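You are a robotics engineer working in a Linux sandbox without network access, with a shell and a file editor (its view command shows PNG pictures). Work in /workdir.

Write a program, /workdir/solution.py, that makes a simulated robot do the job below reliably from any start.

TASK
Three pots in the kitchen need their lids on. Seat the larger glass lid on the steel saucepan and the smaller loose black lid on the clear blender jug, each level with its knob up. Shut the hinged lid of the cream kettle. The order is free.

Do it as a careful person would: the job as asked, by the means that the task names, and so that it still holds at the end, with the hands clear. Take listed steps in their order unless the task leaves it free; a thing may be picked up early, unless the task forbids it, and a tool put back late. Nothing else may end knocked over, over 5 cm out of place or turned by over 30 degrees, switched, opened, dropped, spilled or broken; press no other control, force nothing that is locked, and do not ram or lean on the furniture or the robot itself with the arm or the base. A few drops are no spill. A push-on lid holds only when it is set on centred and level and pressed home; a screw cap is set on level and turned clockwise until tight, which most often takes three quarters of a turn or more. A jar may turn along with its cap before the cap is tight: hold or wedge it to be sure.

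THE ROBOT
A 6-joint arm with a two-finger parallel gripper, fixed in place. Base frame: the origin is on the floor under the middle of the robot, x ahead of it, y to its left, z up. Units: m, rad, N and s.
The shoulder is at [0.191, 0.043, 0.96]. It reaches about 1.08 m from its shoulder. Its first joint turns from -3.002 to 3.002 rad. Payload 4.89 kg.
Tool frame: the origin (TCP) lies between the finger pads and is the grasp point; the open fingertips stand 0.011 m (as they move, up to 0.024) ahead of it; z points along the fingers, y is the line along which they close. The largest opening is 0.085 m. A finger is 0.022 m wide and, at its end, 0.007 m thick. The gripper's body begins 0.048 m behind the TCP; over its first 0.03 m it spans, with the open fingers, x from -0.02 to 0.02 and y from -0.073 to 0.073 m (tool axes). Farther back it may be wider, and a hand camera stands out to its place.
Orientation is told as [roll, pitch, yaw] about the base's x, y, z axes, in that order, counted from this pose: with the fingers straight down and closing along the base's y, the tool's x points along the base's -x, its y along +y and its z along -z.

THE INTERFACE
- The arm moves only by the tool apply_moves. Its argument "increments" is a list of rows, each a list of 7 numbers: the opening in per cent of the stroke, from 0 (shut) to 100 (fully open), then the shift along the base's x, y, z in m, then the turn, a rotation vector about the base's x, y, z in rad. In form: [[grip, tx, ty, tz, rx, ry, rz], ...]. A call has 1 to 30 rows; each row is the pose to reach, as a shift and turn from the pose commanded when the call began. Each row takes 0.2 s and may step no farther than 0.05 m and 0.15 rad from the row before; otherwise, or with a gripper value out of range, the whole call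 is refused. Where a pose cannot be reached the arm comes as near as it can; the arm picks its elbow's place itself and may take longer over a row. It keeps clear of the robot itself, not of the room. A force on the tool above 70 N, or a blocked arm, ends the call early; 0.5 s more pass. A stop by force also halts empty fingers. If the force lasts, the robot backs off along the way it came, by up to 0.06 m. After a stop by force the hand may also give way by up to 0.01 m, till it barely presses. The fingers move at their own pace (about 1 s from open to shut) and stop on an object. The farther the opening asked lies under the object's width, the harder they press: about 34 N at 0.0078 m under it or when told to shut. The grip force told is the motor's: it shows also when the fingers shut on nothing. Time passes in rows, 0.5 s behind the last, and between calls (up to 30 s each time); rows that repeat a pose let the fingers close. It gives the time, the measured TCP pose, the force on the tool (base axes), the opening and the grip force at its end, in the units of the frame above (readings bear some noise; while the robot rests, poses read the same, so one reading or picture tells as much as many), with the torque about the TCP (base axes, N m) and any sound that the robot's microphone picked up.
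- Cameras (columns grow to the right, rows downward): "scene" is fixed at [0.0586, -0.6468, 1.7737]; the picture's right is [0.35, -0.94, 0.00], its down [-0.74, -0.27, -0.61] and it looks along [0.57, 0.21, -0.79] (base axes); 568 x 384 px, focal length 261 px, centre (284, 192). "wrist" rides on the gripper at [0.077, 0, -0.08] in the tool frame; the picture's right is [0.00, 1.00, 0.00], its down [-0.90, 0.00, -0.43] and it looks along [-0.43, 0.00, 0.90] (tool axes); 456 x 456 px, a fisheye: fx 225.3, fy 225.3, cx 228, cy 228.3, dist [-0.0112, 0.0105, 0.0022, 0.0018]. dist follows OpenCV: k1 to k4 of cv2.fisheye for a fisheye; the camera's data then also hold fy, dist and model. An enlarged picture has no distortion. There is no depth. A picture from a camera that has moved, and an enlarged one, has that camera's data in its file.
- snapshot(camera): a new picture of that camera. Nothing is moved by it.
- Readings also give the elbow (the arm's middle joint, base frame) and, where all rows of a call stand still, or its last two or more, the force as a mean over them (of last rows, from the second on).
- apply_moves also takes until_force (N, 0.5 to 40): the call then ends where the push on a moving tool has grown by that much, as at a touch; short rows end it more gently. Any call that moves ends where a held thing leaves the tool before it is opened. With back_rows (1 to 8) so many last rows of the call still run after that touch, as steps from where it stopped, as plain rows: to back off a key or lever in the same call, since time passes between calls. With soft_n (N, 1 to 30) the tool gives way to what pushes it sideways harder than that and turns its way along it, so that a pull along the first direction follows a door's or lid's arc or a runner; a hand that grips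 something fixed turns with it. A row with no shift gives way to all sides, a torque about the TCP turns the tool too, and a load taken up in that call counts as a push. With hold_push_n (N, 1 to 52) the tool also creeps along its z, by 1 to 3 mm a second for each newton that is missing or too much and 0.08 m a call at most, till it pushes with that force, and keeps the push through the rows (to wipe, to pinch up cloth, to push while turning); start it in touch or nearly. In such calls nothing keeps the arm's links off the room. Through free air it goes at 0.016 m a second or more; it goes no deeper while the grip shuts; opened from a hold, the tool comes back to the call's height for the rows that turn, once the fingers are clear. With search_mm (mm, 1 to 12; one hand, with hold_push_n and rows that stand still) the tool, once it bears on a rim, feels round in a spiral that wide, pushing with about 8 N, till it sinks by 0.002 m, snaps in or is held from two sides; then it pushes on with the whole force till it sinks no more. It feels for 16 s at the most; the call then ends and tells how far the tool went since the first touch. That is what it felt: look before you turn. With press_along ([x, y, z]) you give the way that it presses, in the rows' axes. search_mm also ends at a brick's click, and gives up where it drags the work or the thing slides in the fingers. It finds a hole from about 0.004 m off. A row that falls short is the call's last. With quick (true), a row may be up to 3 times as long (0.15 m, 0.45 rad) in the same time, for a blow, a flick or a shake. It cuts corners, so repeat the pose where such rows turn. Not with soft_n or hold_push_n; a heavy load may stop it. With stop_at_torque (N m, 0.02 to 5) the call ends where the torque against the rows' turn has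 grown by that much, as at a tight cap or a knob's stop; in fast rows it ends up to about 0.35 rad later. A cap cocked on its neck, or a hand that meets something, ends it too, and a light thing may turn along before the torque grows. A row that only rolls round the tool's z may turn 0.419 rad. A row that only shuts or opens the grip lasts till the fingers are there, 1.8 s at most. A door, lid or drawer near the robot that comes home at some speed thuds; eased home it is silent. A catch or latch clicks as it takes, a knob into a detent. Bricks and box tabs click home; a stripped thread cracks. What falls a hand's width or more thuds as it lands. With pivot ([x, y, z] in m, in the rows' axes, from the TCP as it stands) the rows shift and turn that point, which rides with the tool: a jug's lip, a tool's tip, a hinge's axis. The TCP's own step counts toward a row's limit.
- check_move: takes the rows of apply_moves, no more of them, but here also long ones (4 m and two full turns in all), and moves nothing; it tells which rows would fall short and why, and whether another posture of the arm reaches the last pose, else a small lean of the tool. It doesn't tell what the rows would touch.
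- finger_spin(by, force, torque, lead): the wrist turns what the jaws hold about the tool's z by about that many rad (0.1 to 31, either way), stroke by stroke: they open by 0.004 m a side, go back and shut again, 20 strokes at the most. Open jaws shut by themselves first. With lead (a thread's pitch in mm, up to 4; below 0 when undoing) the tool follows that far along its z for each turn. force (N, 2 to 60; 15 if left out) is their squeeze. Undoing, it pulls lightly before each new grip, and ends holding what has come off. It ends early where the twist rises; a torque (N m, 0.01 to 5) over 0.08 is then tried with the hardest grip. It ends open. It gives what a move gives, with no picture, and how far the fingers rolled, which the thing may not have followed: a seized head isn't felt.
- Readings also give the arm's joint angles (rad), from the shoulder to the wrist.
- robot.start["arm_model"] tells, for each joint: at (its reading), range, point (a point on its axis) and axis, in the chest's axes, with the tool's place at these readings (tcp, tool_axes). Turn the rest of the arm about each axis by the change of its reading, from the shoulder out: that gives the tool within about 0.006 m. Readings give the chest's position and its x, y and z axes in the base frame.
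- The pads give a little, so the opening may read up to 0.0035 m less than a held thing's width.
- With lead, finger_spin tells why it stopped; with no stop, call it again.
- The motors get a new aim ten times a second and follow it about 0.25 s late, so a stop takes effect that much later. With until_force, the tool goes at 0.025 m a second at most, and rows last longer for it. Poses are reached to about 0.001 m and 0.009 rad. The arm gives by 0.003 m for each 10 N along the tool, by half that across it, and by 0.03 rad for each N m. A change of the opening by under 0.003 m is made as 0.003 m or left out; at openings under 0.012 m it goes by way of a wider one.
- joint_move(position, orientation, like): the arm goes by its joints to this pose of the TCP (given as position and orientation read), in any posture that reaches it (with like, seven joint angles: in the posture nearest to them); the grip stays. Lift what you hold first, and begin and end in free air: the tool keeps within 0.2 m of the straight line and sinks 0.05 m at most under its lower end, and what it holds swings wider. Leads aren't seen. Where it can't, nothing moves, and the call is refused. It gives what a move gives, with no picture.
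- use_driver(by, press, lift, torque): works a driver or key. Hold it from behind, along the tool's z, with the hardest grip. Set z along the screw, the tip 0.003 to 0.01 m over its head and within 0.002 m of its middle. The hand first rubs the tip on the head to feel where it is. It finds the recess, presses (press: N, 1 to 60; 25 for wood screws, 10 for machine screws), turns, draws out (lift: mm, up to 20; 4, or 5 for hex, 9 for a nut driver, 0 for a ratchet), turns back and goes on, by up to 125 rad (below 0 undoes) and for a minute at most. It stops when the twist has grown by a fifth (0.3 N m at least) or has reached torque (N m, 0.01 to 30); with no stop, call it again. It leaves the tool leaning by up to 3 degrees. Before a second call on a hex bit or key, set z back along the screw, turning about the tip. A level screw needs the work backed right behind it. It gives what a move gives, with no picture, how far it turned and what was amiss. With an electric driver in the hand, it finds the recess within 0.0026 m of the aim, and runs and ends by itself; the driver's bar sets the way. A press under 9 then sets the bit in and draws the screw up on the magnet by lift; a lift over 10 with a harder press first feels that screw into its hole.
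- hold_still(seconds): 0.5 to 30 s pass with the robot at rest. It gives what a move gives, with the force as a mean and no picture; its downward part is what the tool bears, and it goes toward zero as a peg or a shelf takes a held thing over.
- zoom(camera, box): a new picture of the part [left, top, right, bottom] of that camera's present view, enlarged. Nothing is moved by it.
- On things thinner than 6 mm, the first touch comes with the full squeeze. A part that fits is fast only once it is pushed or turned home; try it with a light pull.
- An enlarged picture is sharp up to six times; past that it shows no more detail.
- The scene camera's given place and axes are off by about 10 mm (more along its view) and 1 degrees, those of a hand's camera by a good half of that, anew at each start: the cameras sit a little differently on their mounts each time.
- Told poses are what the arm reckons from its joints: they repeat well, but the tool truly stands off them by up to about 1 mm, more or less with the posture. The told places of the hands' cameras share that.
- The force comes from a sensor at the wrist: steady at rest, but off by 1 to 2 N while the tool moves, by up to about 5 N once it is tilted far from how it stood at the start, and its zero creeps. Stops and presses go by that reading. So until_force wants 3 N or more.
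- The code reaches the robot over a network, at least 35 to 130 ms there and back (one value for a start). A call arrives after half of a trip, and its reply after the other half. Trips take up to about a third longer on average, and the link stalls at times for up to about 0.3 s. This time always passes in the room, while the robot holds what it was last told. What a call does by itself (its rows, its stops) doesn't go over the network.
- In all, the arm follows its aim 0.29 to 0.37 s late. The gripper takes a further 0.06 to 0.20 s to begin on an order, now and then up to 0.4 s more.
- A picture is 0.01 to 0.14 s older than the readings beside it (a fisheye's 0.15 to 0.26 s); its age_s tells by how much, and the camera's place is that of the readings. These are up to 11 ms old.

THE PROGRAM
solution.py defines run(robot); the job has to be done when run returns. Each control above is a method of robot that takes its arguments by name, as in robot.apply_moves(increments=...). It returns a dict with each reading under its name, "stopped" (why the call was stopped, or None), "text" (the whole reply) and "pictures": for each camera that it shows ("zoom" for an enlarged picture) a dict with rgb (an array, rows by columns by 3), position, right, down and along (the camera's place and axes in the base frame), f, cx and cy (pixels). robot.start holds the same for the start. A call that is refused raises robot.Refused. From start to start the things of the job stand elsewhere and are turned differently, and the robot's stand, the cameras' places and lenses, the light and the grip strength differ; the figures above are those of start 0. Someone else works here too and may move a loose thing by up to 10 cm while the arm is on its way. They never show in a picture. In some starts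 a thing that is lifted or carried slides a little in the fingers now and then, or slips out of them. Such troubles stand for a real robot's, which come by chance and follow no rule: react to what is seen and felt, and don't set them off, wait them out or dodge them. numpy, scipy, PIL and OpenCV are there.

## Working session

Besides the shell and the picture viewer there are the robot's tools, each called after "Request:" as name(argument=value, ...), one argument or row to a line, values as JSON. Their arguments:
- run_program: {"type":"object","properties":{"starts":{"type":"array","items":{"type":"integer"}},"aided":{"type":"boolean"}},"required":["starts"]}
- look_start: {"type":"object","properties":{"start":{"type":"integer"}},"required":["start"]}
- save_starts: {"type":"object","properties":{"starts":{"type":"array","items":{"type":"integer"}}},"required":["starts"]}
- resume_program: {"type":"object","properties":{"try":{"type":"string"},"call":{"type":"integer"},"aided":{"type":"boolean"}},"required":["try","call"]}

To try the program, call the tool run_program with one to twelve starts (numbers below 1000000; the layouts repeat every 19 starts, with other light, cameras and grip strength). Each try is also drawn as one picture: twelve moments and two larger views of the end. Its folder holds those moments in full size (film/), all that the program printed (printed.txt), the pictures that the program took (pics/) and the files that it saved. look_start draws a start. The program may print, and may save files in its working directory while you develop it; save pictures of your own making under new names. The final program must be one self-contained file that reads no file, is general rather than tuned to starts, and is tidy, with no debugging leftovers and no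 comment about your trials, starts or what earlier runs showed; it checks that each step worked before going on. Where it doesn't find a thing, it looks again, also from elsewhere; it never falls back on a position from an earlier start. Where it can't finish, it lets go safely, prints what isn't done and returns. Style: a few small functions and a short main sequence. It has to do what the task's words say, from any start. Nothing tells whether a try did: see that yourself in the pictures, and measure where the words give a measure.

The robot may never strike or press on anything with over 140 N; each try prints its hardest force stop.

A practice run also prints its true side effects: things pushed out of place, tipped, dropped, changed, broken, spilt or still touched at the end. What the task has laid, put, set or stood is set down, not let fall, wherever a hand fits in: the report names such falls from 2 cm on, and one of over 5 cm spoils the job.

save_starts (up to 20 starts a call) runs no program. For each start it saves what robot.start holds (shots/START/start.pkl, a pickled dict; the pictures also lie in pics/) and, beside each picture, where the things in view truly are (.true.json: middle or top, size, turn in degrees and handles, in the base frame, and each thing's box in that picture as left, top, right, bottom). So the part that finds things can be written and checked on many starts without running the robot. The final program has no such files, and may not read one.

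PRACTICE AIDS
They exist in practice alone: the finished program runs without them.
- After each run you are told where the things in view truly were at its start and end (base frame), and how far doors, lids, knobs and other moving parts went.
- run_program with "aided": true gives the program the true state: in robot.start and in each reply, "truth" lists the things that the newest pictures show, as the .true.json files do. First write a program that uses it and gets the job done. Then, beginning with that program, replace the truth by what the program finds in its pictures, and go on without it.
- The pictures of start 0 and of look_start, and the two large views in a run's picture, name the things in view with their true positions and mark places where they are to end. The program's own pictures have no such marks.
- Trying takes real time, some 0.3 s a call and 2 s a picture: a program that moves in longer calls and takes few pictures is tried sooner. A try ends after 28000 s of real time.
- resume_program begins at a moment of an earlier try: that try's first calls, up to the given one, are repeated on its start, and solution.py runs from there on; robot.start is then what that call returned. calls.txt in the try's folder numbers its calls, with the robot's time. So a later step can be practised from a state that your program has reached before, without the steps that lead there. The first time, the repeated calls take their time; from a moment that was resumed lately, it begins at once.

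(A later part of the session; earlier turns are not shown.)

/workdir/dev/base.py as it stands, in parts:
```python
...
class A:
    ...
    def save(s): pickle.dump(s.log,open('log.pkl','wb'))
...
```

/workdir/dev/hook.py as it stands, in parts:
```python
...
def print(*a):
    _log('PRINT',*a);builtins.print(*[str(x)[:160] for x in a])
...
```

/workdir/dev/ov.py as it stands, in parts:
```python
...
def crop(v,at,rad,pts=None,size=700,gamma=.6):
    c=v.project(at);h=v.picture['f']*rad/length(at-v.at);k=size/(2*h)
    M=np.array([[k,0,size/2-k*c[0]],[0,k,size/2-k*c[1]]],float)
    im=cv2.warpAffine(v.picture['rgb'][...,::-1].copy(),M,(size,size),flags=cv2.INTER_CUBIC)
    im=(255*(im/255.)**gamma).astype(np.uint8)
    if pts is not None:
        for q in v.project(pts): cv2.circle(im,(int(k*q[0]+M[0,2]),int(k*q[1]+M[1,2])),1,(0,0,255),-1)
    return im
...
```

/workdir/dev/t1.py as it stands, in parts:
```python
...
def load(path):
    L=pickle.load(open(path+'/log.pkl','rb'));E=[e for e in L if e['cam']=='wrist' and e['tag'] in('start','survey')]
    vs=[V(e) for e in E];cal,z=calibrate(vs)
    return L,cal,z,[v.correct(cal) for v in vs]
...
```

View /workdir/runs/017_start69/film.png

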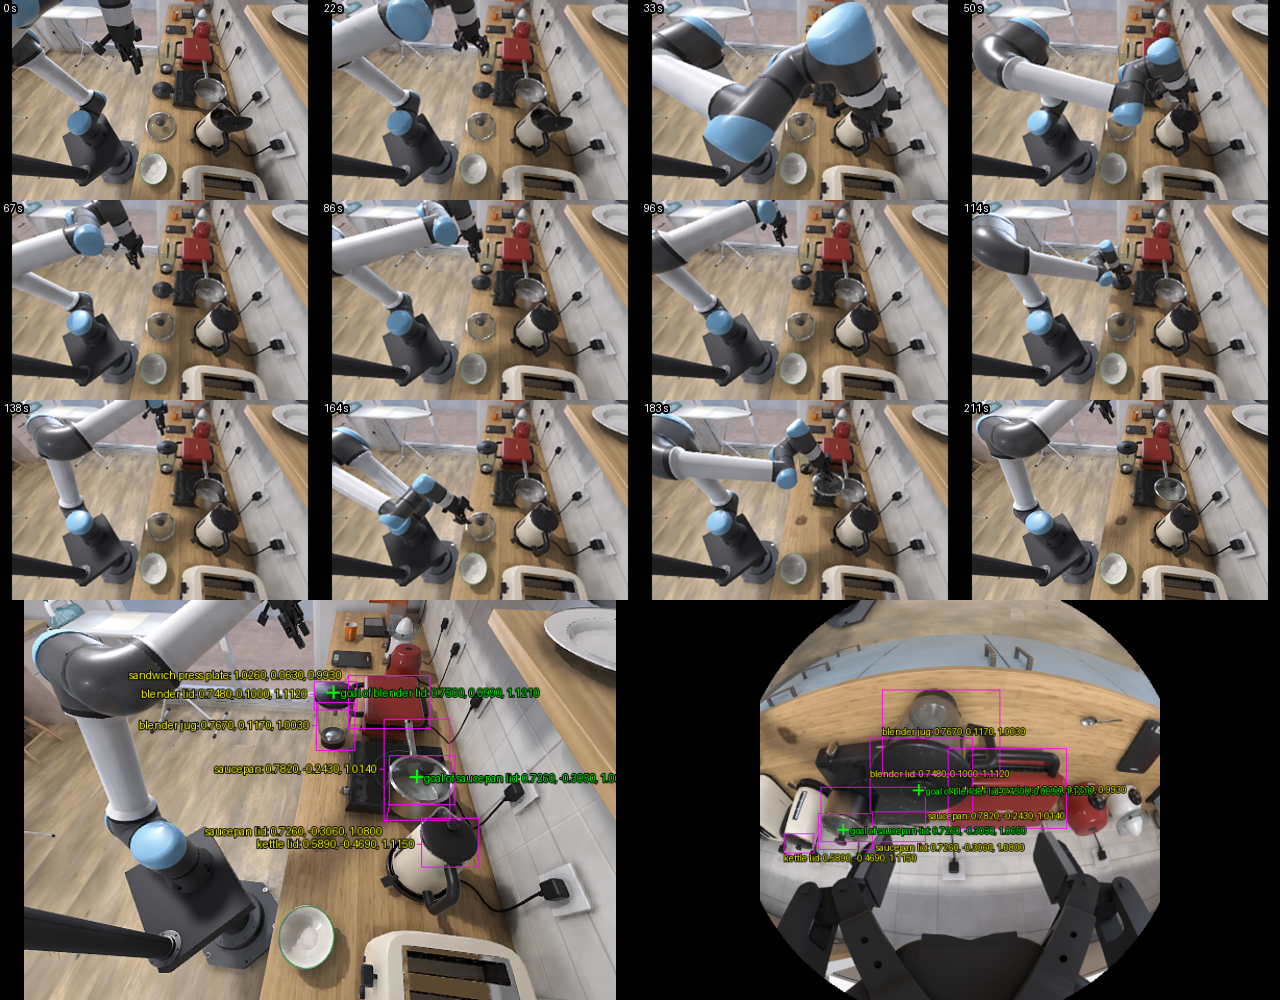

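```bash
cd /workdir && python - <<'E'
from PIL import Image
im=Image.open('runs/017_start69/film.png')
a=im.crop((110,650,620,890)).resize((1530,720),Image.LANCZOS)
b=im.crop((770,680,1170,880)).resize((1530,765),Image.LANCZOS)
o=Image.new('RGB',(1530,1485));o.paste(a,(0,0));o.paste(b,(0,720));o.save('dev/end69_zoom.png')
E
ls runs/017_start69/pics | tail -12; sed -n 1,60p solution.py
```

```text
158_wrist.json
158_wrist.png
161_wrist.json
161_wrist.png
169_wrist.json
169_wrist.png
172_wrist.json
172_wrist.png
177_wrist.json
177_wrist.png
180_wrist.json
180_wrist.png
"""Put the lids on the saucepan and the blender jug, and shut the kettle.

The hand camera is calibrated from a short survey. Every thing is then found by
matching its outline to the edges in the pictures, and is looked at again before
and after each step. Lengths are in metres, angles in radians.
"""
from collections import namedtuple
from contextlib import suppress
from dataclasses import dataclass, field
from itertools import combinations, product

import cv2
import numpy as np
from scipy.ndimage import maximum_filter
from scipy.optimize import least_squares
from scipy.spatial.distance import cdist
from scipy.spatial.transform import Rotation

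UP = np.array([0.0, 0.0, 1.0])
TOOL_DOWN = np.diag([-1.0, 1.0, -1.0])
STROKE = 0.085
FINGER_HALF_WIDTH = 0.01
RNG = np.random.default_rng(0)

Pose = namedtuple("Pose", "at axes")


class Setback(Exception):
    """A step did not go as it should."""


# ------------------------------------------------------------------ geometry

def length(v):
    return np.linalg.norm(v, axis=-1)


def unit(v):
    return v / (length(v)[..., None] + 1e-12)


def flat(v):
    return v * [1.0, 1.0, 0.0]


def at_height(point, z):
    return np.array([point[0], point[1], z])


def bearing(angle):
    return np.array([np.cos(angle), np.sin(angle), 0.0])


def turn(rotvec):
    return Rotation.from_rotvec(rotvec).as_matrix()


def turn_onto(a, b):
    """The smallest rotation that takes direction a to direction b."""
    return turn(unit(np.cross(a, b)) * np.arccos(np.clip(a @ b, -1, 1)))
```

View /workdir/dev/end69_zoom.png

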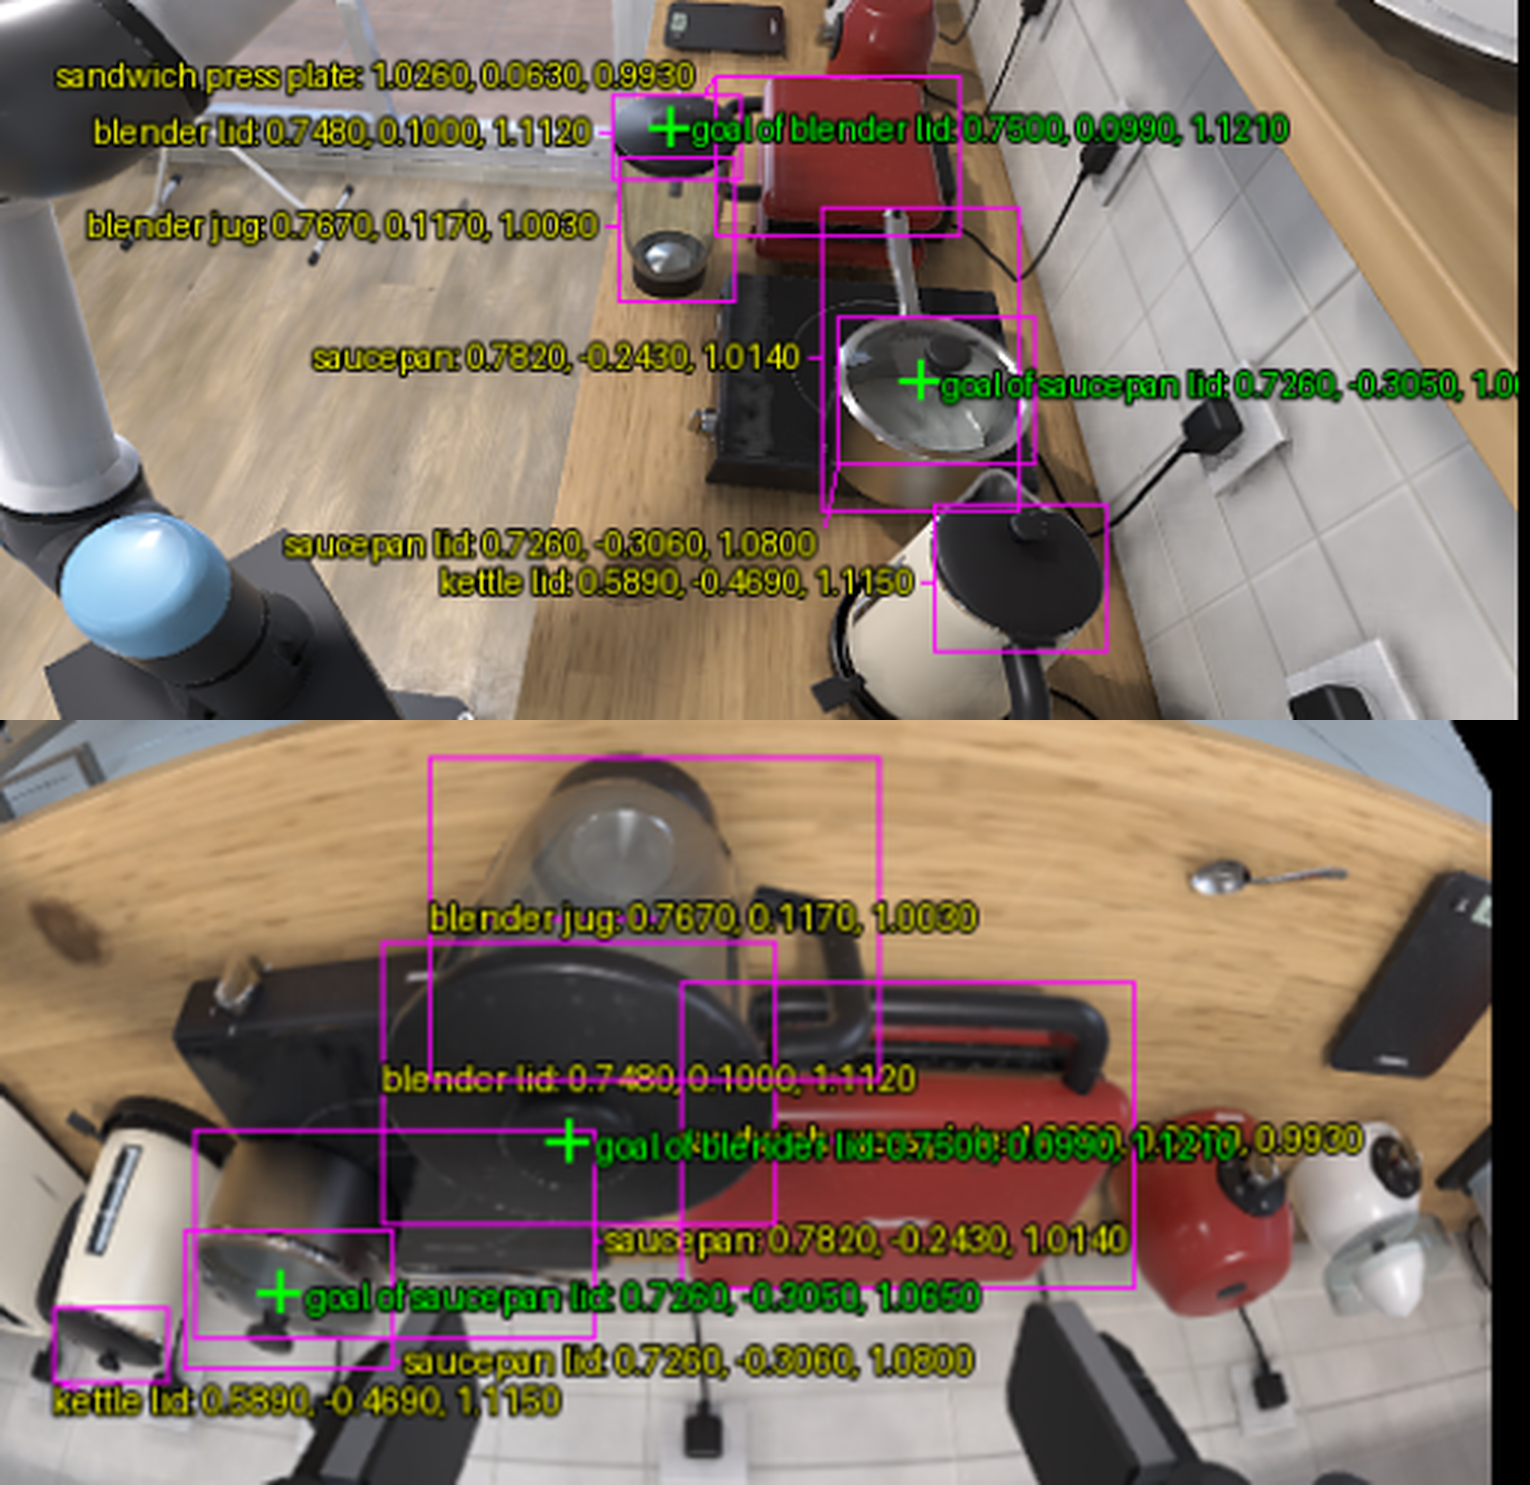

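```bash
cd /workdir && f=$(ls shots/*/pics/*scene*.true.json 2>/dev/null | head -1); [ -z "$f" ] && f=$(find shots start0 -name '*scene*true.json' | head -1); echo $f; python - "$f" <<'E'
import json,sys
d=json.load(open(sys.argv[1]))
it=d if isinstance(d,list) else d.get('things',d)
for t in (it if isinstance(it,list) else it.items()):
    s=json.dumps(t)
    if any(k in s for k in('saucepan','blender')): print(s[:500])
E
grep -n -E "^(PAN|JUG|GLASS|BLACK|KETTLE|[A-Z_]+ ?=)" -A3 solution.py | sed -n 1,110p
```

```text
shots/0/pics/000_scene.true.json
{"name": "saucepan lid", "centre": [0.46, -0.31, 0.929], "size": [0.18, 0.18, 0.058], "yaw": -170.0, "tilt": 0, "foot_top_z": [0.9, 0.958], "handles": [[0.46, -0.31, 0.952]], "box": [212, 213, 260, 256]}
{"name": "saucepan", "centre": [0.844, -0.231, 1.014], "size": [0.344, 0.178, 0.097], "yaw": 45.0, "tilt": 0, "foot_top_z": [0.965, 1.062], "handles": [[0.921, -0.154, 1.05]], "box": [240, 110, 285, 177]}
{"name": "blender lid", "centre": [0.622, -0.085, 0.919], "size": [0.148, 0.144, 0.039], "yaw": -135.0, "tilt": 0, "foot_top_z": [0.9, 0.939], "handles": [[0.622, -0.085, 0.933]], "box": [188, 171, 223, 199]}
{"name": "blender jug", "centre": [0.784, 0.088, 1.003], "size": [0.19, 0.136, 0.205], "yaw": -134.0, "tilt": 0, "foot_top_z": [0.9, 1.105], "handles": [[0.726, 0.028, 1.027]], "box": [161, 104, 202, 157]}
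19:UP = np.array([0.0, 0.0, 1.0])
20:TOOL_DOWN = np.diag([-1.0, 1.0, -1.0])
21:STROKE = 0.085
22:FINGER_HALF_WIDTH = 0.01
23:RNG = np.random.default_rng(0)
24-
25-Pose = namedtuple("Pose", "at axes")
26-
--
121:WRIST_BODY = np.array([(0, 0, z, 0.044) for z in (-0.12, -0.16, -0.20, -0.24)]
122-                      + [(0.077, 0, -0.085, 0.026), (0.052, 0, -0.11, 0.02)])
123-
124-
--
155:SAUCEPAN = Shape(
156-    "saucepan", 0.1585, ring_edges((0.0885, 0), (0.0845, -0.008)),
157-    body=np.vstack([balls(circle(0.074, z, 14), 0.016) for z in (-0.014, -0.045, -0.075)]
158-                   + [balls(np.linspace((0.1, 0, -0.018), (0.25, 0, -0.008), 10), 0.016)]),
--
162:JUG = Shape(
163-    "blender jug", 0.2055, ring_edges((0.069, 0), (0.029, -0.179), (0.051, -0.175)),
164-    body=np.array([(0, 0, z, 0.07 + 0.1 * z) for z in np.arange(-0.17, -0.04, 0.03)]
165-                  + [*balls(circle(0.055, -0.015, 12), 0.018)]
--
172:KETTLE = Shape(
173-    "kettle", 0.2105, ring_edges((0.058, -0.001), (0.0555, 0.0005), (0.08, -0.177)),
174-    dark=circle(0.02, 0, 6),
175-    body=np.array([(0, 0, z, 0.06 - 0.2 * z) for z in np.arange(-0.17, -0.01, 0.03)]
--
182:KETTLE_HINGE = np.array([-0.062, 0, 0.0045])
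183-
184:GLASS_LID = Lid(
185-    "glass lid", 0.0535,
186-    ring_edges((0.0903, -0.0443), (0.0808, -0.044), (0.02, 0.0015), (0.012, -0.0225)),
187-    dark=circle(0.01, 0, 6),
--
192:BLACK_LID = Lid(
193-    "black lid", 0.0345, ring_edges((0.0728, -0.012), (0.073, -0.023), (0.0245, 0.001)),
194-    dark=np.vstack([circle(0.015, 0.002, 4), circle(0.055, -0.01, 12)]),
195-    body=np.vstack([balls(circle(0.059, -0.021, 16), 0.016), [(0, 0, -0.015, 0.026)]]),
--
199:THINGS = (KETTLE, SAUCEPAN, JUG, GLASS_LID, BLACK_LID)
200-
201-
202-# ------------------------------------------------------------------ pictures
--
447:VIEWPOINTS = [(-0.87, 0.45, -0.09, 0.26), (-0.70, 0.48, -0.79, 0.52), (-0.26, 0.52, -1.22, 0.17),
448-              (0.21, 0.56, -0.52, 0.44), (-0.14, 0.52, 0.35, 0.26)]
449:VIEW_HEIGHT = 1.27
450:WORKSPACE = ((0.6, 0.0), 0.72)      # its middle, and how far it reaches to each side
451:STAND_OFF = 0.09                    # the hand comes and goes along its fingers for this far
452-
453-
454-class Arm:
```

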